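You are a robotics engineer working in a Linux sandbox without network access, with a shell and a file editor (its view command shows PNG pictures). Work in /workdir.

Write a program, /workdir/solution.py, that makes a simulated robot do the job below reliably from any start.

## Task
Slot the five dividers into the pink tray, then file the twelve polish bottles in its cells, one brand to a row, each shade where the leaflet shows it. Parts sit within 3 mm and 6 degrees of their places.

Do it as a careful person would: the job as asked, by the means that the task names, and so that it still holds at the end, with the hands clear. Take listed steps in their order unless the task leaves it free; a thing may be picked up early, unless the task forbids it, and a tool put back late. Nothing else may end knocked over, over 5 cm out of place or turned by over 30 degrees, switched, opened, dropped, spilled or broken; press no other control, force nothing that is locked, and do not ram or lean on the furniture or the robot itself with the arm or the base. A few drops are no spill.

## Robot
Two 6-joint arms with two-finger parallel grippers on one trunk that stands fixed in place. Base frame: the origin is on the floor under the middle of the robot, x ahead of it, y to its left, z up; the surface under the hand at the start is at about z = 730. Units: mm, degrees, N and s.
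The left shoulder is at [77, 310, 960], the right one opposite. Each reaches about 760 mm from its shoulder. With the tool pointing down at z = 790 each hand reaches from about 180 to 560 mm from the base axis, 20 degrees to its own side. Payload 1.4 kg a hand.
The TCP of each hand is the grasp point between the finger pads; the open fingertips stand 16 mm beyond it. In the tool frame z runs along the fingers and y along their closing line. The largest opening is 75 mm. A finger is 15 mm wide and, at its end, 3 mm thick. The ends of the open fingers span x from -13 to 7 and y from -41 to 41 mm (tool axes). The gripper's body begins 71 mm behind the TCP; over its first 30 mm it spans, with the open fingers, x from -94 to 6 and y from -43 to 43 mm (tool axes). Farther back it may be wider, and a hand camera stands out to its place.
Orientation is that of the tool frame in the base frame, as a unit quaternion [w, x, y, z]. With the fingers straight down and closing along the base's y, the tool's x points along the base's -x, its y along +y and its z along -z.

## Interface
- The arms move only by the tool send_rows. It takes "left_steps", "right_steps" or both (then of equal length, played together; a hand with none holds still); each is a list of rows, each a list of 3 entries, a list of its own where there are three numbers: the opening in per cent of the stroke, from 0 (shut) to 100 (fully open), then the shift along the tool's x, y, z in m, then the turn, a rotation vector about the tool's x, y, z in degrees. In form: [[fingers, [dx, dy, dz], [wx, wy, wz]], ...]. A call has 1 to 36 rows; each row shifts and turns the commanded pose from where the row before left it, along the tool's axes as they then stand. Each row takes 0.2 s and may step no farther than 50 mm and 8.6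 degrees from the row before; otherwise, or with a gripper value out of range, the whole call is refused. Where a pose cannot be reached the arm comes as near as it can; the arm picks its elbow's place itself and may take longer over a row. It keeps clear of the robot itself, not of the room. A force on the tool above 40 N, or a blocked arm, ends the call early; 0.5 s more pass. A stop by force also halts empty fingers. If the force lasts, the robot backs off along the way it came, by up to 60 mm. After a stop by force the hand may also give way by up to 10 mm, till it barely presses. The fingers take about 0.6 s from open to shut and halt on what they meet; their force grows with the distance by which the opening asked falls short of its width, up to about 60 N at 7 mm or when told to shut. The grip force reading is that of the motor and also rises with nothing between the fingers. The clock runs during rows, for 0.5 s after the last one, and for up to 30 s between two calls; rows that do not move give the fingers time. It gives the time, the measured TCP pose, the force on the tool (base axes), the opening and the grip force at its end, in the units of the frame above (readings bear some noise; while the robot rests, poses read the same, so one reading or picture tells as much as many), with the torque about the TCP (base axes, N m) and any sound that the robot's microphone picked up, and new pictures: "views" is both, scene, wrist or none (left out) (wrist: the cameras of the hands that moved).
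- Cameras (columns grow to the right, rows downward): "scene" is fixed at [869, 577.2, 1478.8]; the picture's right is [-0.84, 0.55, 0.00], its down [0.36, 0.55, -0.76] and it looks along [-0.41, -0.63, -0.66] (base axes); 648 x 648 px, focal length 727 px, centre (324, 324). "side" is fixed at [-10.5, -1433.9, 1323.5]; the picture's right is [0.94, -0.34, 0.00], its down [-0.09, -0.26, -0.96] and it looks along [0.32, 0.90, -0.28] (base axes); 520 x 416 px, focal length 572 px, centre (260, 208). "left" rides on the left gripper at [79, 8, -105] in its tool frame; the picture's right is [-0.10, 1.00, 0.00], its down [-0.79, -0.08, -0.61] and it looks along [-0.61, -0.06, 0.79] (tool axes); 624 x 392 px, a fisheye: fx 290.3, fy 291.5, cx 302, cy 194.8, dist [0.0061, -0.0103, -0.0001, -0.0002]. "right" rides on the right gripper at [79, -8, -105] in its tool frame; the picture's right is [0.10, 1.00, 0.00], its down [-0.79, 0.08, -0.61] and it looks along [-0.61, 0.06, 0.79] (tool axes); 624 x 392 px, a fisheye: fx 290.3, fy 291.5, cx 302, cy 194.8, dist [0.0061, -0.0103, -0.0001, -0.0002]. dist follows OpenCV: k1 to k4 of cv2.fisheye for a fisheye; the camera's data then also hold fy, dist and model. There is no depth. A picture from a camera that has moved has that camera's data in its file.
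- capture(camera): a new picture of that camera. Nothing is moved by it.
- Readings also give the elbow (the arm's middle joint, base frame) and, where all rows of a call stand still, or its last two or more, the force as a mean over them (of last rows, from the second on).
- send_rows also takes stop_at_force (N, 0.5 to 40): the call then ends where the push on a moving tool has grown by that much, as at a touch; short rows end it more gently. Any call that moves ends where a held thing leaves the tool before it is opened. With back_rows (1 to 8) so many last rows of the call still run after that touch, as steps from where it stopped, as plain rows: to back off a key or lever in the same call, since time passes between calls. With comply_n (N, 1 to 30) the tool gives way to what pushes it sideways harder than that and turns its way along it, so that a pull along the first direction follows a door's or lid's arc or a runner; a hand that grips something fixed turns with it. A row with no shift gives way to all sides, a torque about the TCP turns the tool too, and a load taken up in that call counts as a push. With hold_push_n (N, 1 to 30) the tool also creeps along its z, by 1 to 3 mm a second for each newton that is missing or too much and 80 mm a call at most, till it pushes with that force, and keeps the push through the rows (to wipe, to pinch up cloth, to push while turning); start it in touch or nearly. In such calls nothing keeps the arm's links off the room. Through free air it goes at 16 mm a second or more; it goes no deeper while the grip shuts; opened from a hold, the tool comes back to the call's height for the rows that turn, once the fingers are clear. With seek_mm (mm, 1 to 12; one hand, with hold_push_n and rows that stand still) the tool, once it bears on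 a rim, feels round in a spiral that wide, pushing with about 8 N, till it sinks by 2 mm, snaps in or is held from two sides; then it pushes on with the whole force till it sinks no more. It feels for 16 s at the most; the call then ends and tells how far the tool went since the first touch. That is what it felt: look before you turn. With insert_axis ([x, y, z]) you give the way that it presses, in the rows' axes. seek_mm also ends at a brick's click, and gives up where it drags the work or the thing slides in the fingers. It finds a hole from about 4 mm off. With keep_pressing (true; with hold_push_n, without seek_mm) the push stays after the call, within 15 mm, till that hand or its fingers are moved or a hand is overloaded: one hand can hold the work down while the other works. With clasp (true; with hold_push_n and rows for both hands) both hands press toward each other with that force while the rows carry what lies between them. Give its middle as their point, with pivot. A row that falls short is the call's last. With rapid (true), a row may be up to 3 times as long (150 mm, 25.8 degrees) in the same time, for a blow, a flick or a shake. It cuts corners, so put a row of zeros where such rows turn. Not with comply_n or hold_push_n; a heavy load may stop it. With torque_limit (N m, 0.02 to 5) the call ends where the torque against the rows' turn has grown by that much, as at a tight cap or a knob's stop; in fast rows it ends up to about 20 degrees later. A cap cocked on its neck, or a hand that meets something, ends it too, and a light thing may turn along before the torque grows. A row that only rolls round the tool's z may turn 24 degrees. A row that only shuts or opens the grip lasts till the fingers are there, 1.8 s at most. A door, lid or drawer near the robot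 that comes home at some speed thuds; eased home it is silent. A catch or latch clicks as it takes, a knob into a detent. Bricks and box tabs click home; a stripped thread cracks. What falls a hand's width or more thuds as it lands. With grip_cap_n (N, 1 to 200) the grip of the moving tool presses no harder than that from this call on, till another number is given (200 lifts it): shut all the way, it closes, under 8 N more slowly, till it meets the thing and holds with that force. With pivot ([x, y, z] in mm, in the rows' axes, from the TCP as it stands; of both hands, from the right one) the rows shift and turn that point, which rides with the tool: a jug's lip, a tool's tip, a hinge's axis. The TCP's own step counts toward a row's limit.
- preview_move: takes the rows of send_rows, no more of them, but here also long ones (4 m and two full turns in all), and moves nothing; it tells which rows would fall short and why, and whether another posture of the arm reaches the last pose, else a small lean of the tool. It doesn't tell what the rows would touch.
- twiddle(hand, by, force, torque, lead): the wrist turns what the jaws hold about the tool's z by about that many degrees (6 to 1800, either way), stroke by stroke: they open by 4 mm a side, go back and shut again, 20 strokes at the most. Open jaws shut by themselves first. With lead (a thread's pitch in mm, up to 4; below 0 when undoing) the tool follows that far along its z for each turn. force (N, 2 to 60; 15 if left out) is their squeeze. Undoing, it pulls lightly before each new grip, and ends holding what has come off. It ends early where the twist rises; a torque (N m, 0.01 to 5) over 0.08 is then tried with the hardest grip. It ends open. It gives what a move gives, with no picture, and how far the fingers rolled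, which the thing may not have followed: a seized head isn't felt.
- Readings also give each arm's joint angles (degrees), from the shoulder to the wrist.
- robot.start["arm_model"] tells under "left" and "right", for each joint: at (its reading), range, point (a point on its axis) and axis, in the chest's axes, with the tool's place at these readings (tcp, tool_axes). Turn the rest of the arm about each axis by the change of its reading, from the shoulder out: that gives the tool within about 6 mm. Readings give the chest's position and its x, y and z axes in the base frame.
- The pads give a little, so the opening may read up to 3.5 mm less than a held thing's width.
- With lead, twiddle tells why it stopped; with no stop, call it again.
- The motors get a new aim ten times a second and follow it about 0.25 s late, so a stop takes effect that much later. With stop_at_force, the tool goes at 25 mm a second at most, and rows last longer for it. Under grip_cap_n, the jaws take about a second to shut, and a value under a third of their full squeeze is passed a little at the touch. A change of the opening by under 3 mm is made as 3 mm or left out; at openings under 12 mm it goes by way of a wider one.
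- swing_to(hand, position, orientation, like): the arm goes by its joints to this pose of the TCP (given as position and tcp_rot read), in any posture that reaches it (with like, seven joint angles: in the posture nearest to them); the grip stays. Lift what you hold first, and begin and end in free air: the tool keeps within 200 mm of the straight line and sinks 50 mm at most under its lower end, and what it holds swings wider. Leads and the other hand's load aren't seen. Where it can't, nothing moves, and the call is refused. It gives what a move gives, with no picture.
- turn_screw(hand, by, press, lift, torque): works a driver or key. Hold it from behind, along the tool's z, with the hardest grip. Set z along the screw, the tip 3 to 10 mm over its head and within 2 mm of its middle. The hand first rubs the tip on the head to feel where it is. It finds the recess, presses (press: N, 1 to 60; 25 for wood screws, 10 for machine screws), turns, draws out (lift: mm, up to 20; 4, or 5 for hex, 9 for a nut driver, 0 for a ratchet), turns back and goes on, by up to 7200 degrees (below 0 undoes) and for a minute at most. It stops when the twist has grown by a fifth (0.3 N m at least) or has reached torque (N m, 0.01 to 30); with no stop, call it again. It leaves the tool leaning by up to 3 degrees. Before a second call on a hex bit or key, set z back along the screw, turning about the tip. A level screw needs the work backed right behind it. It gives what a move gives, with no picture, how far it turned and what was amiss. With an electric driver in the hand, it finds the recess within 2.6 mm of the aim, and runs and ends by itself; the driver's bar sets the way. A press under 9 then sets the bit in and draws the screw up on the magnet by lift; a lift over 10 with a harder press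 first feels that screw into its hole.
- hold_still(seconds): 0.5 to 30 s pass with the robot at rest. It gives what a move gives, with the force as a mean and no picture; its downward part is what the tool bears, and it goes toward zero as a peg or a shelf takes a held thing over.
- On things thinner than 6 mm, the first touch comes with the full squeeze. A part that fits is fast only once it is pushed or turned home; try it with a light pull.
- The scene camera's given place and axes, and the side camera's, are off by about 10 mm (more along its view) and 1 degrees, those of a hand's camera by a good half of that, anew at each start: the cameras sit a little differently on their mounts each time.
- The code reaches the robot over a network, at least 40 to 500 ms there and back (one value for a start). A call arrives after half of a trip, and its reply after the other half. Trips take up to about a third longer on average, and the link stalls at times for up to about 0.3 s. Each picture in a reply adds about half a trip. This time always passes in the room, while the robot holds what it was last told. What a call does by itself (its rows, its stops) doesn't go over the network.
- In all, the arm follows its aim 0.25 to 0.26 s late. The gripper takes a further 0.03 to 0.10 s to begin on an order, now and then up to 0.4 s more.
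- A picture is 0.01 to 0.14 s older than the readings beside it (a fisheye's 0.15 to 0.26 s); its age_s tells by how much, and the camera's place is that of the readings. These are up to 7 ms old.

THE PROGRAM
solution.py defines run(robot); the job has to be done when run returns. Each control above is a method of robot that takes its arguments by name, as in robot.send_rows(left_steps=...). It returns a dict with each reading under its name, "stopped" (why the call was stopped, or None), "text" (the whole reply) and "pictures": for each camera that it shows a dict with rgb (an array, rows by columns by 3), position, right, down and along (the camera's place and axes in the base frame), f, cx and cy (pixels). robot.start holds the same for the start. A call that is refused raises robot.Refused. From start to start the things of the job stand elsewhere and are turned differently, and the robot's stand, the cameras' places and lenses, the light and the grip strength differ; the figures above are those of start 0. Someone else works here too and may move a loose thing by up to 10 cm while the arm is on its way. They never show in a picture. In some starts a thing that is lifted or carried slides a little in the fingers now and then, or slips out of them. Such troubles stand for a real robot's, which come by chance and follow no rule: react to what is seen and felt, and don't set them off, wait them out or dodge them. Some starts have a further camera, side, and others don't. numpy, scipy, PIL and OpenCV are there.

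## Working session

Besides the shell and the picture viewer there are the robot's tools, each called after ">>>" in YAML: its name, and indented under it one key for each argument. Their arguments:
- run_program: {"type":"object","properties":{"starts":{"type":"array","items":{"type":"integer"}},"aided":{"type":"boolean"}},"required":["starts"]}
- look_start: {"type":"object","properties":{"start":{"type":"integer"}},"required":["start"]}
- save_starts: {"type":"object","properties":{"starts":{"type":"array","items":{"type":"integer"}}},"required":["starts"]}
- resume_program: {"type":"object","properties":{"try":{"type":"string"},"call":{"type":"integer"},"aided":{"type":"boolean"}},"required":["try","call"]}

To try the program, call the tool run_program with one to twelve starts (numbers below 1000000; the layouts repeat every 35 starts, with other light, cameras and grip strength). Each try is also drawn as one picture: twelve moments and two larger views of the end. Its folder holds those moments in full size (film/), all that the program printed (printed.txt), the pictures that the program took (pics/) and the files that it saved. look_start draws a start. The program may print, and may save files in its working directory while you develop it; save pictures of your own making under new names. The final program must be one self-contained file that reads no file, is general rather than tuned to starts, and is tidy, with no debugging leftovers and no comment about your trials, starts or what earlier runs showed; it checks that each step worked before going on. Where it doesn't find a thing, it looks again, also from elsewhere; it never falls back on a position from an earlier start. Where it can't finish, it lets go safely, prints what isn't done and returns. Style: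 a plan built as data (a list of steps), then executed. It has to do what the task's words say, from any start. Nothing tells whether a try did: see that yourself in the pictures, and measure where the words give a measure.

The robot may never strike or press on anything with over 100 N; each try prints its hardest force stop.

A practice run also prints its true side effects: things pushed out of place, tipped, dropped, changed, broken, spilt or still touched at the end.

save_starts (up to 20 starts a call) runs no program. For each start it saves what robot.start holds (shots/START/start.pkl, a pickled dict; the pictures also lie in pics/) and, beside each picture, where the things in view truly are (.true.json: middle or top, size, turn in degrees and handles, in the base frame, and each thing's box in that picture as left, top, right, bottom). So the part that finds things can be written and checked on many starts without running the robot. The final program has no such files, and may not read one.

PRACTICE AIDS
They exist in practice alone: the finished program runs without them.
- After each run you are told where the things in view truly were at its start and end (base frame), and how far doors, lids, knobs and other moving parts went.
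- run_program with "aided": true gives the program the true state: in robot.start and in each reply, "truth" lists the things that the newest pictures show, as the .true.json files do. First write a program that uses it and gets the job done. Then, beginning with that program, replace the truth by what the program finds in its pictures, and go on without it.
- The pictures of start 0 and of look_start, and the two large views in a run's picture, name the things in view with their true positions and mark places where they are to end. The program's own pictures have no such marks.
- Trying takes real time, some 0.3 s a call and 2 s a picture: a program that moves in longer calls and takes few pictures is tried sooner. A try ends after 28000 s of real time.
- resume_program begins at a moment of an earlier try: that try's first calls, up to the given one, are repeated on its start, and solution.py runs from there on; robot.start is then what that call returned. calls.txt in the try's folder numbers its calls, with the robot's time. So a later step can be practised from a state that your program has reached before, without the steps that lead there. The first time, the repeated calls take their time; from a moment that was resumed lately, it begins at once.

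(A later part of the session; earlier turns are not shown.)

```bash
cd /workdir; wc -l src/*.py; cat src/a_geometry.py src/b_view.py src/c_board.py
```

```text
  179 src/a_geometry.py
  138 src/b_view.py
  115 src/c_board.py
   85 src/d_hand.py
  159 src/e_arm.py
  132 src/f_table.py
   49 src/g_solids.py
   90 src/h_things.py
   98 src/i_divider.py
  203 src/j_bottle.py
   76 src/k_leaflet.py
  102 src/l_search.py
  135 src/m_space.py
  127 src/n_scene.py
  278 src/o_worker.py
 1966 total
import itertools
from contextlib import suppress
from dataclasses import dataclass, field

import cv2
import numpy as np
from scipy.linalg import block_diag
from scipy.spatial.transform import Rotation

# ---------------------------------------------------------------- geometry

X, Y, Z = np.eye(3)


def unit(v):
    v = np.asarray(v, float)
    return v / np.maximum(np.linalg.norm(v, axis=-1, keepdims=True), 1e-12)


def wrap(angle, period=360.0):
    return (angle + period / 2) % period - period / 2


def heading(angle):
    """Level unit vector(s) at an angle in degrees from the x axis."""
    a = np.radians(angle)
    return np.stack([np.cos(a), np.sin(a), np.zeros_like(a)], -1)


def bearing(v):
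    return np.degrees(np.arctan2(v[..., 1], v[..., 0]))


def turn(axis, angle):
    """4x4 rotation(s) by degrees about coordinate axis 0, 1 or 2."""
    a = np.radians(np.asarray(angle, float))
    i, j = (axis + 1) % 3, (axis + 2) % 3
    T = np.zeros(a.shape + (4, 4))
    T[..., axis, axis] = T[..., 3, 3] = 1
    T[..., i, i] = T[..., j, j] = np.cos(a)
    T[..., j, i] = np.sin(a)
    T[..., i, j] = -np.sin(a)
    return T


def shift(v):
    v = np.asarray(v, float)
    T = np.broadcast_to(np.eye(4), v.shape[:-1] + (4, 4)).copy()
    T[..., :3, 3] = v
    return T


def inverse(T):
    out = np.zeros_like(T)
    out[..., :3, :3] = np.swapaxes(T[..., :3, :3], -1, -2)
    out[..., :3, 3] = -np.einsum('...ji,...j->...i', T[..., :3, :3], T[..., :3, 3])
    out[..., 3, 3] = 1
    return out


def apply(T, points):
    """Points (m, 3) carried by one pose or by a stack of poses."""
    if T.ndim == 2:
        return points @ T[:3, :3].T + T[:3, 3]
    return points @ np.swapaxes(T[..., :3, :3], -1, -2) + T[..., None, :3, 3]


def cross_matrix(v):
    return np.cross(np.eye(3), np.asarray(v, float)[..., None, :])


def nudged(T, step):
    """T shifted (mm) and turned about its own origin (degrees), in the outer frame's axes."""
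    step = np.asarray(step, float)
    angle = np.radians(np.linalg.norm(step[..., 3:], axis=-1))[..., None, None]
    K = cross_matrix(unit(step[..., 3:]))
    out = shift(T[..., :3, 3] + step[..., :3])
    out[..., :3, :3] = (np.eye(3) + np.sin(angle) * K + (1 - np.cos(angle)) * K @ K) @ T[..., :3, :3]
    return out


def lever(offset):
    """Matrix that tells a step of a rigid body as the step of its point at this offset."""
    L = np.broadcast_to(np.eye(6), offset.shape[:-1] + (6, 6)).copy()
    L[..., :3, 3:] = -np.radians(cross_matrix(offset))
    return L


def difference(A, B):
    """The step for which nudged(B, step) is A."""
    R = A[:3, :3] @ B[:3, :3].T
    v = np.array([R[2, 1] - R[1, 2], R[0, 2] - R[2, 0], R[1, 0] - R[0, 1]]) / 2
    angle = np.arctan2(np.linalg.norm(v), (np.trace(R) - 1) / 2)
    w = unit(v) * angle if angle < 3 else cv2.Rodrigues(R)[0].ravel()
    return np.r_[A[:3, 3] - B[:3, 3], np.degrees(w)]


def frame(origin, x, y, z):
    T = shift(origin)
    u, _, vt = np.linalg.svd(np.stack([x, y, z], 1))
    T[:3, :3] = u @ vt
    return T


def flat_pose(x, y, z, yaw):
    return shift([x, y, z]) @ turn(2, yaw)


def raised(T, height):
    return shift(height * Z) @ T


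def grid(*axes):
    return np.stack(np.meshgrid(*axes, indexing='ij'), -1).reshape(-1, len(axes)).astype(float)


# -------------------------------------------------------------- kinematics

SIDES = {'left': -1, 'right': 1}
JOINT_LOW = np.array([-148.0, -88, 2, -88, 2, -118])
JOINT_HIGH = np.array([173.0, 118, 175, 88, 178, 118])
UPPER_ARM, FOREARM, WRIST_LINK = 264.0, np.array([245.0, 0, 60]), 74.0
WRIST_TO_TOOL = shift([-44.0, 0, -166.3]) @ turn(1, 180)
STRAIGHT_ELBOW = np.degrees(np.arctan2(FOREARM[2], FOREARM[0]))


def shoulder(side):
    return np.array([60.0, -300.0 * side, 960.0])


def links(side, q):
    """Frames after each of the six joints and of the tool, for joint angles q (..., 6)."""
    q = np.moveaxis(np.asarray(q, float), -1, 0)
    moves = [shift(shoulder(side)) @ turn(2, side * q[0]),
             shift(20 * X) @ turn(1, q[1]),
             shift(UPPER_ARM * Z) @ turn(1, q[2] - 90),
             shift(FOREARM) @ turn(1, q[3] - 90),
             shift(-WRIST_LINK * Z) @ turn(0, -side * (q[4] - 90)),
             turn(2, -side * q[5]),
             WRIST_TO_TOOL]
    return list(itertools.accumulate(moves, np.matmul))


def forward(side, q):
    return links(side, q)[-1]


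def jacobian(side, q):
    """The tool's step for one degree of each joint, (..., 6, 6)."""
    *frames, tool = links(side, q)
    axes = [sign * T[..., :3, axis] for T, axis, sign in zip(frames, (2, 1, 1, 1, 0, 2), (side, 1, 1, 1, -side, -side))]
    return np.stack([np.concatenate([np.radians(np.cross(axis, tool[..., :3, 3] - T[..., :3, 3])), axis], -1)
                     for T, axis in zip(frames, axes)], -1)


def backward(side, T):
    """Elbow-up joint angles for tool pose(s) T; the elbow is straight where the arm is too short."""
    W = T @ inverse(WRIST_TO_TOOL)
    reach = W[..., :3, 3] - shoulder(side)
    swing = bearing(reach)
    R = turn(2, -swing) @ W
    pitch = np.degrees(np.arctan2(R[..., 0, 2], R[..., 2, 2]))
    lean = -np.degrees(np.arcsin(np.clip(R[..., 1, 2], -1, 1)))
    roll = bearing((turn(0, -lean) @ turn(1, -pitch) @ R)[..., :3, 0])
    r = np.hypot(reach[..., 0], reach[..., 1]) - 20 + WRIST_LINK * np.sin(np.radians(pitch))
    z = reach[..., 2] + WRIST_LINK * np.cos(np.radians(pitch))
    fore = np.linalg.norm(FOREARM)
    cosine = (r * r + z * z - UPPER_ARM ** 2 - fore ** 2) / (2 * UPPER_ARM * fore)
    bend = np.arccos(np.clip(cosine, -1, 1))
    lift = np.degrees(np.arctan2(r, z) - np.arctan2(fore * np.sin(bend), UPPER_ARM + fore * np.cos(bend)))
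    elbow = np.degrees(bend) + STRAIGHT_ELBOW
    return np.stack([side * swing, lift, elbow, pitch + 180 - lift - elbow, 90 - side * lean, -side * roll], -1)


def hand_pose(point, azimuth, tilt=0.0, roll=0.0):
    """Tool pose with the camera behind the fingers as seen along the azimuth.

    The fingers lean forward by tilt; roll then turns the tool about them."""
    return shift(point) @ turn(2, azimuth) @ turn(1, -np.asarray(tilt, float)) @ turn(2, roll) @ turn(1, 180)
# ------------------------------------------------------------------ views

CAMERA_AXES = ('right', 'down', 'along')


class View:
    """One picture with its lens and its camera's pose."""

    def __init__(self, picture):
        self.rgb = np.ascontiguousarray(picture['rgb'])
        self.pose = frame(picture['position'], *(picture[k] for k in CAMERA_AXES))
        self.focal = np.array([picture['f'], picture.get('fy', picture['f'])])
        self.centre = np.array([picture['cx'], picture['cy']])
        self.dist = picture['dist'] if picture.get('model') == 'fisheye' else None
        self.gain = np.ones(3, np.float32)
        self.clear = np.zeros(self.rgb.shape[:2], np.uint8)
        self.clear[2:-2, 2:-2] = 1
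        if self.dist is not None:
            rows, columns = np.ogrid[:self.rgb.shape[0], :self.rgb.shape[1]]
            self.clear[np.hypot(columns - self.centre[0], rows - self.centre[1]) > 1.05 * self.focal[0]] = 0

    @property
    def eye(self):
        return self.pose[:3, 3]

    def project(self, points, pose=None):
        pose = self.pose if pose is None else pose
        d = (points - pose[:3, 3]) @ pose[:3, :3]
        if self.dist is None:
            scale = 1 / np.maximum(d[..., 2], 1e-3)
        else:
            r = np.maximum(np.hypot(d[..., 0], d[..., 1]), 1e-9)
            angle = np.minimum(np.arctan2(r, d[..., 2]), 1.6)
            a2, k = angle * angle, self.dist
            scale = angle * (1 + a2 * (k[0] + a2 * (k[1] + a2 * (k[2] + a2 * k[3])))) / r
        return self.centre + self.focal * d[..., :2] * scale[..., None]

    def lookup(self, image, pixels, mode=cv2.INTER_LINEAR):
        """Values of an image of this view's size at pixels (..., 2); zero outside it."""
        flat = pixels.reshape(-1, 2).astype(np.float32)
        count = len(flat)
        padded = np.zeros((max(1, -(-count // 1024)) * 1024, 2), np.float32)
        padded[:count] = flat
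        values = cv2.remap(image, padded.reshape(-1, 1024, 2), None, mode)
        return values.reshape((-1,) + image.shape[2:])[:count].reshape(pixels.shape[:-1] + image.shape[2:])

    def colours(self, pixels):
        return self.lookup(self.rgb, pixels).astype(np.float32) * self.gain

    def shows(self, pixels):
        return self.lookup(self.clear, pixels, cv2.INTER_NEAREST) > 0

    def scale_at(self, point):
        """Pixels per millimetre at a point."""
        return self.focal[0] / np.linalg.norm(point - self.eye, axis=-1)


@dataclass
class Outline:
    """Points on a model's edges, the edges' directions, and the side on which the model lies."""
    points: np.ndarray
    along: np.ndarray
    inward: np.ndarray
    kinds: np.ndarray

    @staticmethod
    def line(a, b, inward, kind, spacing=4.0, trim=2.0):
        a, b = np.asarray(a, float), np.asarray(b, float)
        length = np.linalg.norm(b - a)
        at = np.linspace(trim, length - trim, max(2, int(length / spacing)))[:, None]
        along = np.tile((b - a) / length, (len(at), 1))
        return Outline(a + at * along, along, np.tile(np.asarray(inward, float), (len(at), 1)), np.full(len(at), kind))

    @staticmethod
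    def join(parts):
        return Outline(*(np.concatenate([getattr(p, k) for p in parts]) for k in ('points', 'along', 'inward', 'kinds')))

    def placed(self, T):
        return Outline(apply(T, self.points), self.along @ T[:3, :3].T, self.inward @ T[:3, :3].T, self.kinds)

    def only(self, keep):
        return Outline(self.points[keep], self.along[keep], self.inward[keep], self.kinds[keep])


class Profiles:
    """Colours on short lines across an outline, at half-pixel steps from outside to inside."""
    PAD = 8

    def __init__(self, view, outline, reach):
        self.pixels = view.project(outline.points)
        tangent = unit(view.project(outline.points + 0.1 * outline.along) - self.pixels)
        self.normals = np.stack([-tangent[:, 1], tangent[:, 0]], 1)
        inward = view.project(outline.points + 0.1 * outline.inward) - self.pixels
        self.normals *= np.where((inward * self.normals).sum(1) < 0, -1, 1)[:, None]
        steps = int(np.ceil(2 * reach)) + self.PAD
        offsets = np.arange(-steps, steps + 1) / 2
        self.lines = self.pixels[:, None] + offsets[None, :, None] * self.normals[:, None]
        self.colours = view.colours(self.lines)
        self.offsets = offsets[self.PAD:-self.PAD]
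        shown = view.shows(self.lines)
        self.shown = self.at(shown, -4) & self.at(shown, 4)

    def at(self, values, half_pixels):
        """Values along the lines, taken that much farther inside than each candidate offset."""
        return values[:, self.PAD + half_pixels:values.shape[1] - self.PAD + half_pixels]

    def rise(self, values, half_pixels=2):
        return self.at(values, half_pixels) - self.at(values, -half_pixels)

    def best(self, score, least):
        """Which lines hold an edge, and the pixel at which each has it."""
        score = score * self.shown
        peak = score.argmax(1)
        top = score.max(1, keepdims=True)
        near = np.abs(np.arange(score.shape[1]) - peak[:, None]) <= 5
        weight = np.maximum(score - 0.6 * top, 0) * near
        offset = (weight * self.offsets).sum(1) / np.maximum(weight.sum(1), 1e-9)
        found = (top[:, 0] > least) & (peak > 0) & (peak < score.shape[1] - 1)
        return found, self.pixels + offset[:, None] * self.normals


def solve(residuals, x, prior, softness, noise=1.0, rounds=4):
    """Robust Gauss-Newton fit of x, which a prior (an information matrix) draws toward zero.

    Returns x, its information matrix and the residuals that are left."""
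    x = np.array(x, float)
    for _ in range(rounds):
        r = residuals(x)
        J = np.stack([(residuals(x + step) - r) / 0.01 for step in 0.01 * np.eye(len(x))], 1)
        weight = 1 / (1 + (r / softness) ** 2) / noise ** 2
        information = J.T @ (J * weight[:, None]) + prior
        x -= np.linalg.solve(information, J.T @ (weight * r) + prior @ x)
    return x, information, residuals(x)


def loose(*deviations):
    """Information matrix of independent values with these standard deviations."""
    return np.diag(1 / np.square(np.hstack(deviations).astype(float)))
# ---------------------------------------------------------- board and tray

MAT_TOP, BOARD_TOP = 730.0, 736.0
BOARD_HALF = np.array([160.0, 290.0])
TRAY_HALF, TRAY_HEIGHT, TRAY_WALL, TRAY_FLOOR = np.array([62.9, 83.4]), 29.0, 2.5, 4.0
CORNERS = np.array([[-1, -1], [1, -1], [1, 1], [-1, 1]])
FACES = np.array([[0, -1, 0], [1, 0, 0], [0, 1, 0], [-1, 0, 0]])


@dataclass
class Match:
    """How many of a model's edge points were found in a picture, of how many that are in view."""
    found: int
    expected: int

    @property
    def share(self):
        return self.found / (self.expected + 10)


def tints(colours):
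    """Logarithms of red and of blue over green."""
    log = np.log(colours.astype(np.float32) + 6)
    return log[..., 0] - log[..., 1], log[..., 2] - log[..., 1]


def is_pink(colours):
    red, blue = tints(colours)
    return (red > 0.5) & (blue > 0.12) & (red > blue)


def is_wood(colours):
    red, blue = tints(colours)
    return (red > -0.02) & (red < 0.42) & (blue < -0.08) & (blue > -0.75) & (colours[..., 0] > 70)


def is_mat(colours):
    red, blue = tints(colours)
    return (red < -0.12) & (red > -0.6) & (np.abs(blue) < 0.2) & (colours[..., 1] > 45)


def corner(half, k, z):
    return np.r_[CORNERS[k % 4] * half, z]


def facing(half, eye):
    return [FACES[k] @ (eye - corner(half, k, 0)) > 0 for k in range(4)]


def board_outline(board, eye):
    faces = facing(BOARD_HALF, apply(inverse(board), eye))
    heights = [(MAT_TOP - BOARD_TOP) / 2 if seen else 0 for seen in faces]
    return Outline.join([Outline.line(corner(BOARD_HALF, k, z), corner(BOARD_HALF, k + 1, z), -FACES[k], 'board', 6)
                         for k, z in enumerate(heights)]).placed(board)


def tray_outline(tray, eye):
    """The tray's edges that can be seen from the eye, in the tray's frame."""
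    faces = facing(TRAY_HALF, apply(inverse(tray), eye))
    inner = TRAY_HALF - TRAY_WALL
    lines = []
    for k, out in enumerate(FACES):
        if faces[k]:
            edges = [(TRAY_HALF, 0, Z, 'tray'), (TRAY_HALF, TRAY_HEIGHT, -out, 'rim')]
        else:
            edges = [(TRAY_HALF, TRAY_HEIGHT, -out, 'tray'), (inner, TRAY_HEIGHT, out, 'rim')]
        lines += [Outline.line(corner(half, k, z), corner(half, k + 1, z), inward, kind, 3, 4)
                  for half, z, inward, kind in edges]
        if faces[k] != faces[k - 1]:
            inward = -FACES[k - 1] if faces[k] else -out
            lines.append(Outline.line(corner(TRAY_HALF, k, 0), corner(TRAY_HALF, k, TRAY_HEIGHT), inward, 'tray', 3, 3))
    return Outline.join(lines)


def match_board_edges(view, outline, reach):
    """For board and tray edges: which are found in the picture, at which pixels, and their normals."""
    lines = Profiles(view, outline, reach)
    c = lines.colours
    pink, wood, mat = is_pink(c), is_wood(c), is_mat(c)
    scores = {'board': lines.rise(c[..., 0] - 0.76 * c[..., 1]) * lines.at(wood, 5) * lines.at(mat, -5),
              'tray': lines.rise(0.4 * c[..., 0] - c[..., 1]) * lines.at(pink, 5) * lines.at(wood | mat, -5),
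              'rim': lines.rise(c[..., 0]) * lines.at(pink, 0) * lines.at(pink, -4) * (reach < 4)}
    score = sum(s * (outline.kinds == kind)[:, None] for kind, s in scores.items())
    found, pixels = lines.best(score, 10)
    return found, pixels[found], lines.normals[found]


def slid(pose, step):
    """A pose moved over the table by x, y and yaw."""
    return nudged(pose, np.r_[step[:2], 0, 0, 0, step[2]])


def fit_view(view, board, tray, prior, reaches):
    """Fit the camera's pose and the tray's place to the edges of board and tray.

    Returns their nine changes, the information on these, and for board and tray how many
    edge points match and how many are in view."""
    guess, x = view.pose, np.zeros(9)
    for reach in reaches:
        view.pose, placed = nudged(guess, x[:6]), slid(tray, x[6:])
        fixed, moving = board_outline(board, view.eye), tray_outline(placed, view.eye)
        outline = Outline.join([fixed, moving.placed(placed)])
        found, pixels, normals = match_board_edges(view, outline, reach)
        fixed, moving = fixed.points[found[:len(fixed.points)]], moving.points[found[len(fixed.points):]]

        def residuals(x):
            points = np.vstack([fixed, apply(slid(tray, x[6:]), moving)])
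            return ((view.project(points, nudged(guess, x[:6])) - pixels) * normals).sum(1)

        x, information, left = solve(residuals, x, prior, max(0.4, reach / 6), noise=max(0.7, reach / 4), rounds=3)
    shown = view.shows(view.project(outline.points))
    view.pose = guess
    matching = outline.kinds[found][np.abs(left) < 1]
    return x, information - prior, {kind: Match((matching == kind).sum(), (outline.kinds[shown] == kind).sum())
                                    for kind in ('board', 'tray')}
```

```bash
cd /workdir; cat src/d_hand.py src/e_arm.py
```

```text
# -------------------------------------------------------------------- hand

STROKE = 75.0
FINGER_OUTER = np.array([[6, 2.75, 16], [6.4, 7.3, -11.4], [7.6, 13.3, -29], [7.8, 19.7, -45]])
FINGER_INNER = np.array([[-5.5, 0, 16], [-25.1, 0.4, -7], [-45.8, 1.9, -30]])


def on_finger(points, finger, width):
    """Points given from a finger's pad outward, in the tool frame."""
    return np.asarray(points, float) * [1, finger, 1] + finger * width / 2 * Y


def finger_outline(width):
    lines = []
    for finger in (-1, 1):
        for edge, inward in ((FINGER_OUTER, -finger * Y), (FINGER_INNER, finger * Y)):
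            points = on_finger(edge, finger, width)
            lines += [Outline.line(a, b, inward, 'finger', 2, 1.5) for a, b in zip(points, points[1:])]
        lines.append(Outline.line(*on_finger([[6, 0, 16], FINGER_OUTER[0]], finger, width), -Z, 'finger', 1, 1.3))
    return Outline.join(lines)


def fit_mount(views, nominal):
    """The camera's pose in the tool frame, from the edges of the open fingers in its pictures."""
    outline, x = finger_outline(STROKE), np.zeros(6)
    for reach in (24, 16, 10, 6, 3, 2):
        matches = []
        for view in views:
            view.pose = nominal @ nudged(np.eye(4), x)
            lines = Profiles(view, outline, reach)
            light = lines.colours.max(-1)
            found, pixels = lines.best(-lines.rise(light) * (lines.at(light, 6) < 80) * (lines.at(light, -6) > 90), 25)
            matches.append((view, outline.points[found], pixels[found], lines.normals[found]))

        def residuals(x):
            mount = nominal @ nudged(np.eye(4), x)
            return np.concatenate([((view.project(points, mount) - pixels) * normals).sum(1)
                                   for view, points, pixels, normals in matches])

        x = solve(residuals, x, loose(4, 4, 8, 0.4, 0.4, 0.4), max(0.4, reach / 6))[0]
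    return nominal @ nudged(np.eye(4), x)


def hide_hand(view, tool, width):
    """Mark the part of a wrist picture that the fingers and the gripper's body cover."""
    pieces = [grid([-94, 10], np.linspace(-46, 46, 5), [-52, -100])]
    for finger in (-1, 1):
        tip = [[6, 0, 16], [-6, 0, 16], [6, 3, 16], [6.5, 7.5, -11], [6.5, 0, -11], [-29, 0, -11]]
        root = tip[3:] + [[8, 20, -45], [8, 25, -56], [8, 25, -72], [-30, 25, -72], [8, 0, -72], [-90, 0, -55]]
        pieces += [on_finger(tip, finger, width), on_finger(root, finger, width)]
    covered = np.zeros_like(view.clear)
    for piece in pieces:
        cv2.fillConvexPoly(covered, cv2.convexHull(view.project(apply(tool, piece)).round().astype(np.int32)), 1)
    view.clear[cv2.dilate(covered, np.ones((3, 3), np.uint8)) > 0] = 0


def finger_balls():
    """Balls (x, y, z, radius) that fill a finger, from its pad outward."""
    balls = []
    for z in (14, 8, 1, -7, -16, -26, -37, -48):
        radius = max(2.0, np.interp(-z, -FINGER_OUTER[:, 2], FINGER_OUTER[:, 1]) / 2)
        front, back = 6.5 - radius, np.interp(-z, [-16, 30, 55], [-6, -50, -94]) + 1.4 * radius
        balls += [[x, radius, z, radius] for x in np.linspace(front, back, int((front - back) / max(8, 2 * radius)) + 2)]
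    return np.array(balls + [[x, 12, -62, 13] for x in (-5, -25)])


FINGER_BALLS = finger_balls()
BODY_BALLS = np.array([[x, y, -70, 16] for x in np.linspace(-80, -6, 5) for y in (-29, -10, 10, 29)]
                      + [[-44, 0, z, 31] for z in (-100, -130)]
                      + [[x, 0, -118, 11] for x in (0, 20, 40, 60)], float)
LINK_BALLS = {2: np.array([[x, 0, 60, 38] for x in np.linspace(45, 245, 5)]),
              4: np.array([[x, 0, 0, 35] for x in (0, 32, 64)], float)}


def carried(T, balls):
    """Balls (..., m, 4) moved by a stack of poses."""
    centres = apply(T, balls[..., :3])
    return np.concatenate([centres, np.broadcast_to(balls[..., 3:], centres.shape[:-1] + (1,))], -1)


def hand_balls(side, width):
    """Balls that fill the hand, in the tool frame, for one opening or for each of several."""
    shut = np.vstack([FINGER_BALLS, FINGER_BALLS * [1, -1, 1, 1], BODY_BALLS, [[85, -9 * side, -113, 20]]])
    finger = np.repeat([1, -1, 0], [len(FINGER_BALLS), len(FINGER_BALLS), len(BODY_BALLS) + 1])
    return shut + np.multiply.outer(width, np.outer(finger, [0, 0.5, 0, 0]))
# --------------------------------------------------------------------- arm

LAG_RISING, LAG_FALLING = np.array([[0.27, 0.77, 0.48, 0.5, 0.53, 0.42], [0.27, 1.3, 1.2, 0.69, 0.53, 0.42]])
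GEAR_PLAY = np.array([0.14, 0.04, 0.0, 0.04, 0.09, 0.04])


class Mishap(Exception):
    """A step did not go as it should; the things that it concerned have to be looked at again."""


class Errors:
    """Gaussian-process model of how far the hand truly is from where its motors say."""
    SPREAD = np.r_[25, 25, 8, 0.5, 0.5, [2.0] * 6, [1.0] * 3]
    LOCAL = ((35.0, 1.0, 0.12), (8.0, 0.7, 0.07))
    MEMORY = 70

    def __init__(self, side):
        self.side = side
        self.records, self.usual = [], np.zeros(3)
        self.joints, self.weights, self.precision = np.zeros((0, 6)), np.zeros(0), np.zeros((0, 0))

    def features(self, q):
        tool = forward(self.side, q)
        stand = lever(tool[..., :3, 3] - shoulder(self.side))[..., :5]
        hand = np.concatenate([tool[..., :3, :3], 0 * tool[..., :3, :3]], -2)
        return np.concatenate([stand, jacobian(self.side, q), hand], -1) * self.SPREAD

    def covariance(self, a, b):
        Fa, Fb = (self.features(q).reshape(-1, len(self.SPREAD)) for q in (a, b))
        apart = np.square(a[:, None] - b).sum(-1)
        return Fa @ Fb.T + sum(np.kron(np.exp(-apart / (2 * span ** 2)), np.diag(np.repeat([mm, degrees], 3) ** 2))
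                               for span, mm, degrees in self.LOCAL)

    def learn(self, q, offset, doubt):
        self.records.append((q, offset, doubt))
        if len(self.records) > self.MEMORY:
            del self.records[self.MEMORY // 4]
        joints, offsets, doubts = zip(*self.records)
        self.joints, self.usual = np.array(joints), np.median(offsets, 0)[:3]
        self.precision = np.linalg.inv(self.covariance(self.joints, self.joints) + block_diag(*doubts))
        self.weights = self.precision @ np.concatenate(offsets)

    def offset(self, q):
        rows, weights = q.reshape(-1, 6), self.weights.reshape(-1, 6)
        out = self.features(rows) @ np.einsum('nij,ni->j', self.features(self.joints), weights)
        apart = np.square(rows[:, None] - self.joints).sum(-1)
        for span, mm, degrees in self.LOCAL:
            out += np.exp(-apart / (2 * span ** 2)) @ weights * np.repeat([mm, degrees], 3) ** 2
        return out.reshape(q.shape)

    def doubt(self, q):
        shared = self.covariance(q[None], self.joints)
        return self.covariance(q[None], q[None]) - shared @ self.precision @ shared.T


class Arm:
    """One arm: its readings, what it was last told, and where its hand truly is."""

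    def __init__(self, robot, name):
        self.robot, self.name, self.side = robot, name, SIDES[name]
        self.errors = Errors(self.side)
        self.link, self.trim = np.zeros(6), np.eye(4)
        self.read(robot.start)
        self.told = forward(self.side, self.q)
        self.opening, self.adrift, self.gains = STROKE, False, []
        self.mount = inverse(forward(self.side, self.q)) @ View(robot.start['pictures'][name]).pose

    def read(self, reply):
        q = np.array(reply[f'{self.name}_joint angles'], float)[[0, 1, 3, 4, 5, 6]]
        miss = np.array(reply[f'{self.name}_position']) - forward(self.side, q)[:3, 3]
        J = jacobian(self.side, q)[:3]
        self.q = q + J.T @ np.linalg.solve(J @ J.T + 8 * np.eye(3), miss)
        self.link = np.clip(self.link, self.q - GEAR_PLAY, self.q + GEAR_PLAY)
        self.width = reply[f'{self.name}_width']

    def pose_at(self, q):
        return nudged(forward(self.side, q), self.errors.offset(q))

    @property
    def pose(self):
        """Where the hand is, by the model of its errors and by what its camera saw last."""
        return self.trim @ self.pose_at(self.link)

    def joints_for(self, T, rounds=2):
        q = backward(self.side, shift(-self.errors.usual) @ T)
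        for _ in range(rounds):
            q = backward(self.side, nudged(T, -self.errors.offset(q)))
        return q

    def order(self, control, **arguments):
        """Call one of the robot's controls; raises Mishap where the arm was refused, was stopped or fell short."""
        try:
            reply = control(**arguments)
            self.read(reply)
            trouble = reply['stopped'] or 'out of reach' in reply['text'] and 'out of reach'
        except self.robot.Refused as refusal:
            trouble = str(refusal)
        if trouble:
            self.told, self.adrift = forward(self.side, self.q), True
            raise Mishap(f'the {self.name} arm stopped short: {trouble}')

    def jump(self, q):
        """Let the robot go to these joint angles by itself, which also sets anew what its rows count from."""
        pose = forward(self.side, q)
        self.order(self.robot.swing_to, hand=self.name, position=pose[:3, 3].tolist(), like=np.insert(q, 2, 0).tolist(),
                   orientation=np.roll(Rotation.from_matrix(pose[:3, :3]).as_quat(), 1).tolist())
        self.told, self.trim, self.adrift = pose, np.eye(4), False

    def send(self, commands, opening=None):
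        """Play joint commands, one to a row."""
        self.opening = self.opening if opening is None else float(np.clip(opening, 0, STROKE))
        rows = []
        for pose in forward(self.side, np.array(commands)):
            whole = difference(pose, self.told)
            for parts in range(int(max(np.linalg.norm(whole[:3]) / 49, np.linalg.norm(whole[3:]) / 8.5)) + 1, 0, -1):
                along, about = (difference(pose, self.told) / parts).reshape(2, 3) @ self.told[:3, :3]
                along, about = along.round(1), about.round(2)
                rows.append([100 * self.opening / STROKE, (along / 1000).tolist(), about.tolist()])
                self.told = self.told @ nudged(np.eye(4), np.r_[along, about])
        for first in range(0, len(rows), 36):
            self.order(self.robot.send_rows, **{f'{self.name}_steps': rows[first:first + 36]})

    def follow(self, path, opening=None):
        """Pass along a path of joint angles, leading each moving joint by what its friction holds back."""
        path = np.array(path)
        still = np.abs(path - self.link).max(0) < 0.1
        link, lead, commands = self.link, np.zeros(6), []
        for q in path:
            moving = np.abs(q - link) > 0.02
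            lead = np.where(moving, np.where(q > link, LAG_RISING + GEAR_PLAY, -LAG_FALLING - GEAR_PLAY), lead)
            link = np.where(moving, q, link)
            commands.append(np.where(still, self.q, q + lead))
        self.send(commands + commands[-1:], opening)

    def glide(self, *goals, pace):
        """Take the hand straight through poses nearby, by so many millimetres a row."""
        path = [self.pose]
        for goal in goals:
            step = difference(goal, path[-1])
            rows = int(max(np.linalg.norm(step[:3]), 3 * np.linalg.norm(step[3:])) / pace) + 1
            path += list(nudged(path[-1], np.arange(1, rows + 1)[:, None] / rows * step))
        self.follow(self.joints_for(inverse(self.trim) @ np.array(path[1:]), 3))

    def swing(self, stations, opening=None):
        """Go by the joints through these angles, slowing at each."""
        path, self.trim = [self.link], np.eye(4)
        for q in stations:
            step = difference(forward(self.side, q), forward(self.side, path[-1]))
            rows = max(np.linalg.norm(step[:3]) / 45, np.linalg.norm(step[3:]) / 8, np.abs(q - path[-1]).max() / 12)
            path += list(path[-1] + eased(int(1.5 * rows) + 3)[:, None] * (q - path[-1]))
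        self.follow(path, opening)

    def set_fingers(self, opening):
        self.send([self.q] * 4, opening)


def eased(rows):
    t = np.arange(1, rows + 1) / rows
    return t * t * (3 - 2 * t)
```

```bash
cd /workdir; cat src/f_table.py src/g_solids.py src/h_things.py
```

```text
# ------------------------------------------------------ looking at the table

TABLE_MIDDLE = shift([450, 0, BOARD_TOP])
WOOD_COLOUR, MAT_COLOUR = np.array([200.0, 174, 132]), np.array([100.0, 132, 128])


def find_rectangle(view, votes, around, span, half):
    """Pose of the rectangle, near a pose and at its height, whose pixels have more votes than its surroundings."""
    cell, band = 4.0, 20.0
    steps = np.arange(-span, span + 1, cell)
    points = grid(steps, steps, [0])
    sizes = [tuple(2 * np.round((half[::-1] + margin) / cell).astype(int) + 1) for margin in (0, band)]
    inner, outer = (np.prod(size) for size in sizes)
    votes = np.float32(votes * view.clear)
    best = (-np.inf, around)
    for yaw in np.arange(-30, 31, 3):
        plane = around @ turn(2, yaw)
        flat = view.lookup(votes, view.project(apply(plane, points))).reshape(len(steps), -1)
        within, widened = (cv2.boxFilter(flat, -1, size, normalize=False, borderType=cv2.BORDER_CONSTANT) for size in sizes)
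        score = (within / inner - (widened - within) / (outer - inner)).ravel()
        if score.max() > best[0]:
            best = (score.max(), plane @ shift(points[score.argmax()]))
    return best[1]


def box_distance(points, pose, half):
    """Signed distance from a box, or in the plane from a rectangle where half has two entries."""
    over = np.abs((points - pose[:3, 3]) @ pose[:3, :len(half)]) - half
    return np.linalg.norm(np.maximum(over, 0), axis=-1) + np.minimum(over.max(-1), 0)


class Table:
    """Where the board and the tray are. Every picture is placed by their edges."""
    TRAY_DOUBT = loose(3, 3, 1.5)

    def __init__(self, robot):
        self.robot = robot
        self.board = self.tray = None

    def capture(self, camera):
        return View(self.robot.capture(camera=camera)['pictures'][camera])

    def footing(self, points):
        """Height of what lies under points: the tray's floor, the board or the mat."""
        return (np.where(box_distance(points, self.board, BOARD_HALF) < 0, BOARD_TOP, MAT_TOP)
                + TRAY_FLOOR * self.in_tray(points))

    def in_tray(self, points):
        return box_distance(points, self.tray, TRAY_HALF) < 0

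    def locate(self, view):
        """Search a picture for the board and the tray; tells whether the board was found."""
        red = tints(view.rgb)[0]
        self.board = find_rectangle(view, np.clip(red - np.median(red), -0.25, 0.15), TABLE_MIDDLE, 600, BOARD_HALF)
        self.tray = self.board
        self.balance(view, [])
        self.board = self.find_board(view)
        self.tray = self.find_tray(view)
        self.place(view, view.pose, np.diag([20.0, 20, 10, 2, 2, 2]) ** 2, self.tray)
        return view.match['board'].share > 0.6

    def find_board(self, view):
        colours = view.rgb * view.gain
        return find_rectangle(view, 1.0 * is_wood(colours) - is_mat(colours), self.board, 440, BOARD_HALF)

    def find_tray(self, view):
        rise = shift(TRAY_HEIGHT / 2 * Z)
        return find_rectangle(view, is_pink(view.rgb * view.gain), self.board @ rise, 320, TRAY_HALF + 3) @ inverse(rise)

    def balance(self, view, earlier):
        """Set a picture's gains so that board and mat have their usual colours, keeping near its camera's earlier gains."""
        points = apply(self.board, grid(np.arange(-190, 191, 10), np.arange(-320, 321, 10), [0]))
        outside = box_distance(points, self.board, BOARD_HALF)
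        pixels = view.project(points)
        usable = view.shows(pixels) & (box_distance(points, self.tray, TRAY_HALF) > 30)
        colours = view.lookup(view.rgb, pixels)
        red = tints(colours)[0]
        wood = usable & (outside < -10)
        if wood.sum() >= 20:
            mat = usable & (outside > 10) & (red < np.median(red[wood]) - 0.25)
            gains, weights = [], []
            for part, usual in ((wood, WOOD_COLOUR), (mat, MAT_COLOUR)):
                if part.sum() >= 20:
                    middle = np.median(colours[part], 0)
                    gains.append(np.log(usual / (middle + 1)))
                    weights.append(min(part.sum(), 200) * np.where(middle < 240, 1, 0.1))
            earlier.append(np.average(gains, 0, weights))
        if earlier:
            usual = np.median(earlier[:16], 0)
            view.gain = np.float32(np.exp(usual + np.clip(np.mean(earlier[-1] - usual), -0.08, 0.08)))

    def place(self, view, guess, doubt, tray=None):
        """Set a view's pose, starting from a guess, and the tray's where the view shows it well."""
        tray, tray_doubt = (self.tray, self.TRAY_DOUBT) if tray is None else (tray, self.TRAY_DOUBT / 9)
        spread = np.sqrt(np.diag(doubt))
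        widest = np.clip(4 * spread[:3].max() + 15 * spread[3:].max(), 16, 40)
        view.pose = guess
        x, gained, view.match = fit_view(view, self.board, tray, block_diag(np.linalg.inv(doubt), tray_doubt),
                                         np.r_[np.geomspace(widest, 2, 7), 2])
        view.pose = nudged(guess, x[:6])
        shared = gained[:6, 6:]
        view.information = gained[:6, :6] - shared @ np.linalg.solve(gained[6:, 6:] + tray_doubt, shared.T)
        view.has_tray = view.match['tray'].found > 40 and view.match['tray'].share > 0.45
        if view.has_tray:
            self.tray = slid(tray, x[6:])

    def place_by_hand(self, view, arm, q):
        """Place a picture that an arm took at these joint angles, and teach the arm where its hand was."""
        tool = arm.pose_at(q)
        guess = view.pose = tool @ arm.mount
        hide_hand(view, tool, arm.width)
        self.balance(view, arm.gains)
        to_eye = lever(view.eye - tool[:3, 3])
        doubt = to_eye @ (4 * arm.errors.doubt(q) + np.diag([1, 1, 1, 0.2, 0.2, 0.2]) ** 2) @ to_eye.T
        if not arm.errors.records:
            guess = self.board @ inverse(self.find_board(view)) @ guess
            doubt = np.diag([20.0, 20, 15, 3, 3, 3]) ** 2
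        self.place(view, guess, doubt)
        self.balance(view, arm.gains)
        if not view.has_tray and view.match['board'].share > 0.4:
            self.place(view, guess, doubt, self.find_tray(view))
        view.tool = view.pose @ inverse(arm.mount)
        view.placed = view.match['board'].share > (0.2 if view.has_tray else 0.45)
        if view.placed:
            noise = np.linalg.inv(to_eye.T @ view.information @ to_eye + 1e-4 * np.eye(6))
            arm.errors.learn(q, difference(view.tool, forward(arm.side, q)), 2 * noise + np.diag([0.25] * 3 + [0.05] * 3) ** 2)
        return view

    def look(self, arm):
        view = self.place_by_hand(self.capture(arm.name), arm, arm.link)
        arm.trim = view.tool @ inverse(arm.pose_at(arm.link))
        return view
# ------------------------------------------------------------------ solids


@dataclass
class Solid:
    """A box whose upright edges are rounded; with the full radius it is a cylinder."""
    pose: np.ndarray
    half: np.ndarray
    radius: float = 0.0

    @staticmethod
    def upright(half, bottom, top, radius=0.0, at=(0, 0)):
        return Solid(shift([*at, (bottom + top) / 2]), np.array([*half, (top - bottom) / 2]), radius)

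    def placed(self, T):
        return Solid(T @ self.pose, self.half, self.radius)

    def distance(self, points):
        over = np.abs((points - self.pose[:3, 3]) @ self.pose[:3, :3]) - self.half
        a, b, high = over[..., 0] + self.radius, over[..., 1] + self.radius, over[..., 2]
        wide = np.hypot(np.maximum(a, 0), np.maximum(b, 0)) + np.minimum(np.maximum(a, b), 0) - self.radius
        return np.hypot(np.maximum(wide, 0), np.maximum(high, 0)) + np.minimum(np.maximum(wide, high), 0)

    def balls(self):
        """Balls along the box's long directions that nearly fill it."""
        radius = max(self.half.min(), 4.0)
        spans = np.maximum(self.half - 0.75 * radius, 0) * (self.half > 1.2 * radius)
        centres = grid(*(np.linspace(-s, s, int(np.ceil(s / radius)) + 1) for s in spans))
        return carried(self.pose, np.c_[centres, np.full(len(centres), radius)])


def clearance(balls, solids, enough=60.0):
    """For each set of balls (n, m, 4), its least distance from the solids."""
    least = np.full(balls.shape[0], enough)
    low, high = (balls[..., :3] - balls[..., 3:]).min((0, 1)), (balls[..., :3] + balls[..., 3:]).max((0, 1))
    for solid in solids:
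        centre, span = solid.pose[:3, 3], np.abs(solid.pose[:3, :3]) @ solid.half + enough
        if np.all((centre + span > low) & (centre - span < high)):
            least = np.minimum(least, (solid.distance(balls[..., :3]) - balls[..., 3]).min(1))
    return least


def block(low, high):
    low, high = np.array([low, high], float)
    return Solid(shift((low + high) / 2), (high - low) / 2)


STAND = [block([-100, -490, 790], [163, 490, 858]), Solid.upright((45, 45), 850, 1500, 45, (-35, 0)),
         *(Solid.upright((48, 48), 850, 1050, 48, shoulder(side)[:2]) for side in (-1, 1))]
# ------------------------------------------------------------------ things


def is_upright(pose):
    return pose[2, 2] > np.cos(np.radians(20))


@dataclass
class Grips:
    """Ways to hold a thing: the tool's poses in its frame as the fingers shut and once they hold it."""
    taking: np.ndarray
    holding: np.ndarray
    width: np.ndarray
    cost: np.ndarray
    PLAY = 13.0

    @property
    def opening(self):
        return self.width + self.PLAY

    def __getitem__(self, which):
        return Grips(self.taking[which], self.holding[which], self.width[which], self.cost[which])


def pinch(points, azimuth, tilt, beyond):
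    """Tool poses whose fingertips pass points by so many millimetres."""
    return hand_pose(points, azimuth, tilt) @ shift(np.multiply.outer(beyond - 16, Z))


@dataclass
class Stage:
    """A part of a held thing's way down: poses to pass through, how near the last it must get along its axes, and
    whether a picture has to show that."""
    poses: list
    tolerance: tuple
    seen: bool = True


def way_down(place, tolerance=(6, 6, 6)):
    return [Stage([raised(place, 44)], (14, 14, 14)), Stage([raised(place, 33), raised(place, -1.5)], tolerance)]


@dataclass(eq=False)
class Thing:
    """A divider or a bottle. Its frame has its origin under its middle and z up through it."""
    name: str
    shape: object
    pose: np.ndarray = None
    place: np.ndarray = None
    views: list = field(default_factory=list)
    examined: bool = False

    @property
    def middle(self):
        return apply(self.pose, self.shape.middle)

    @property
    def solids(self):
        return [solid.placed(self.pose) for solid in self.shape.solids]


def closest(views, point, count=6):
    """The views that show a point largest."""
    return sorted((view for view in views if view.shows(view.project(point))), key=lambda view: -view.scale_at(point))[:count]


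def refine(shape, pose, views, deviations, reaches, about=None):
    """Fit a shape's pose to its edges in the views, searching so many millimetres wide in turn.

    The deviations tell how far it may be off, along and about the axes of a frame (its own, if none is given).
    Returns the pose and how well it matches."""
    about = pose if about is None else about
    if not views:
        return pose, Match(0, 0)
    within, x = inverse(about) @ pose, np.zeros(6)

    def moved(x):
        return about @ nudged(np.eye(4), x) @ within

    for reach in reaches:
        guess = moved(x)
        matches = [(view, *shape.match_edges(view, guess, reach * view.scale_at(guess[:3, 3]))) for view in views]

        def residuals(x):
            trial = moved(x)
            return np.concatenate([((view.project(apply(trial, points)) - pixels) * normals).sum(1)
                                   for view, points, pixels, normals, _ in matches])

        x, _, left = solve(residuals, x, loose(deviations), max(0.5, reach / 3), noise=max(1.0, reach / 2), rounds=2)
    return moved(x), Match((np.abs(left) < 1.2).sum(), sum(match[-1] for match in matches))
```

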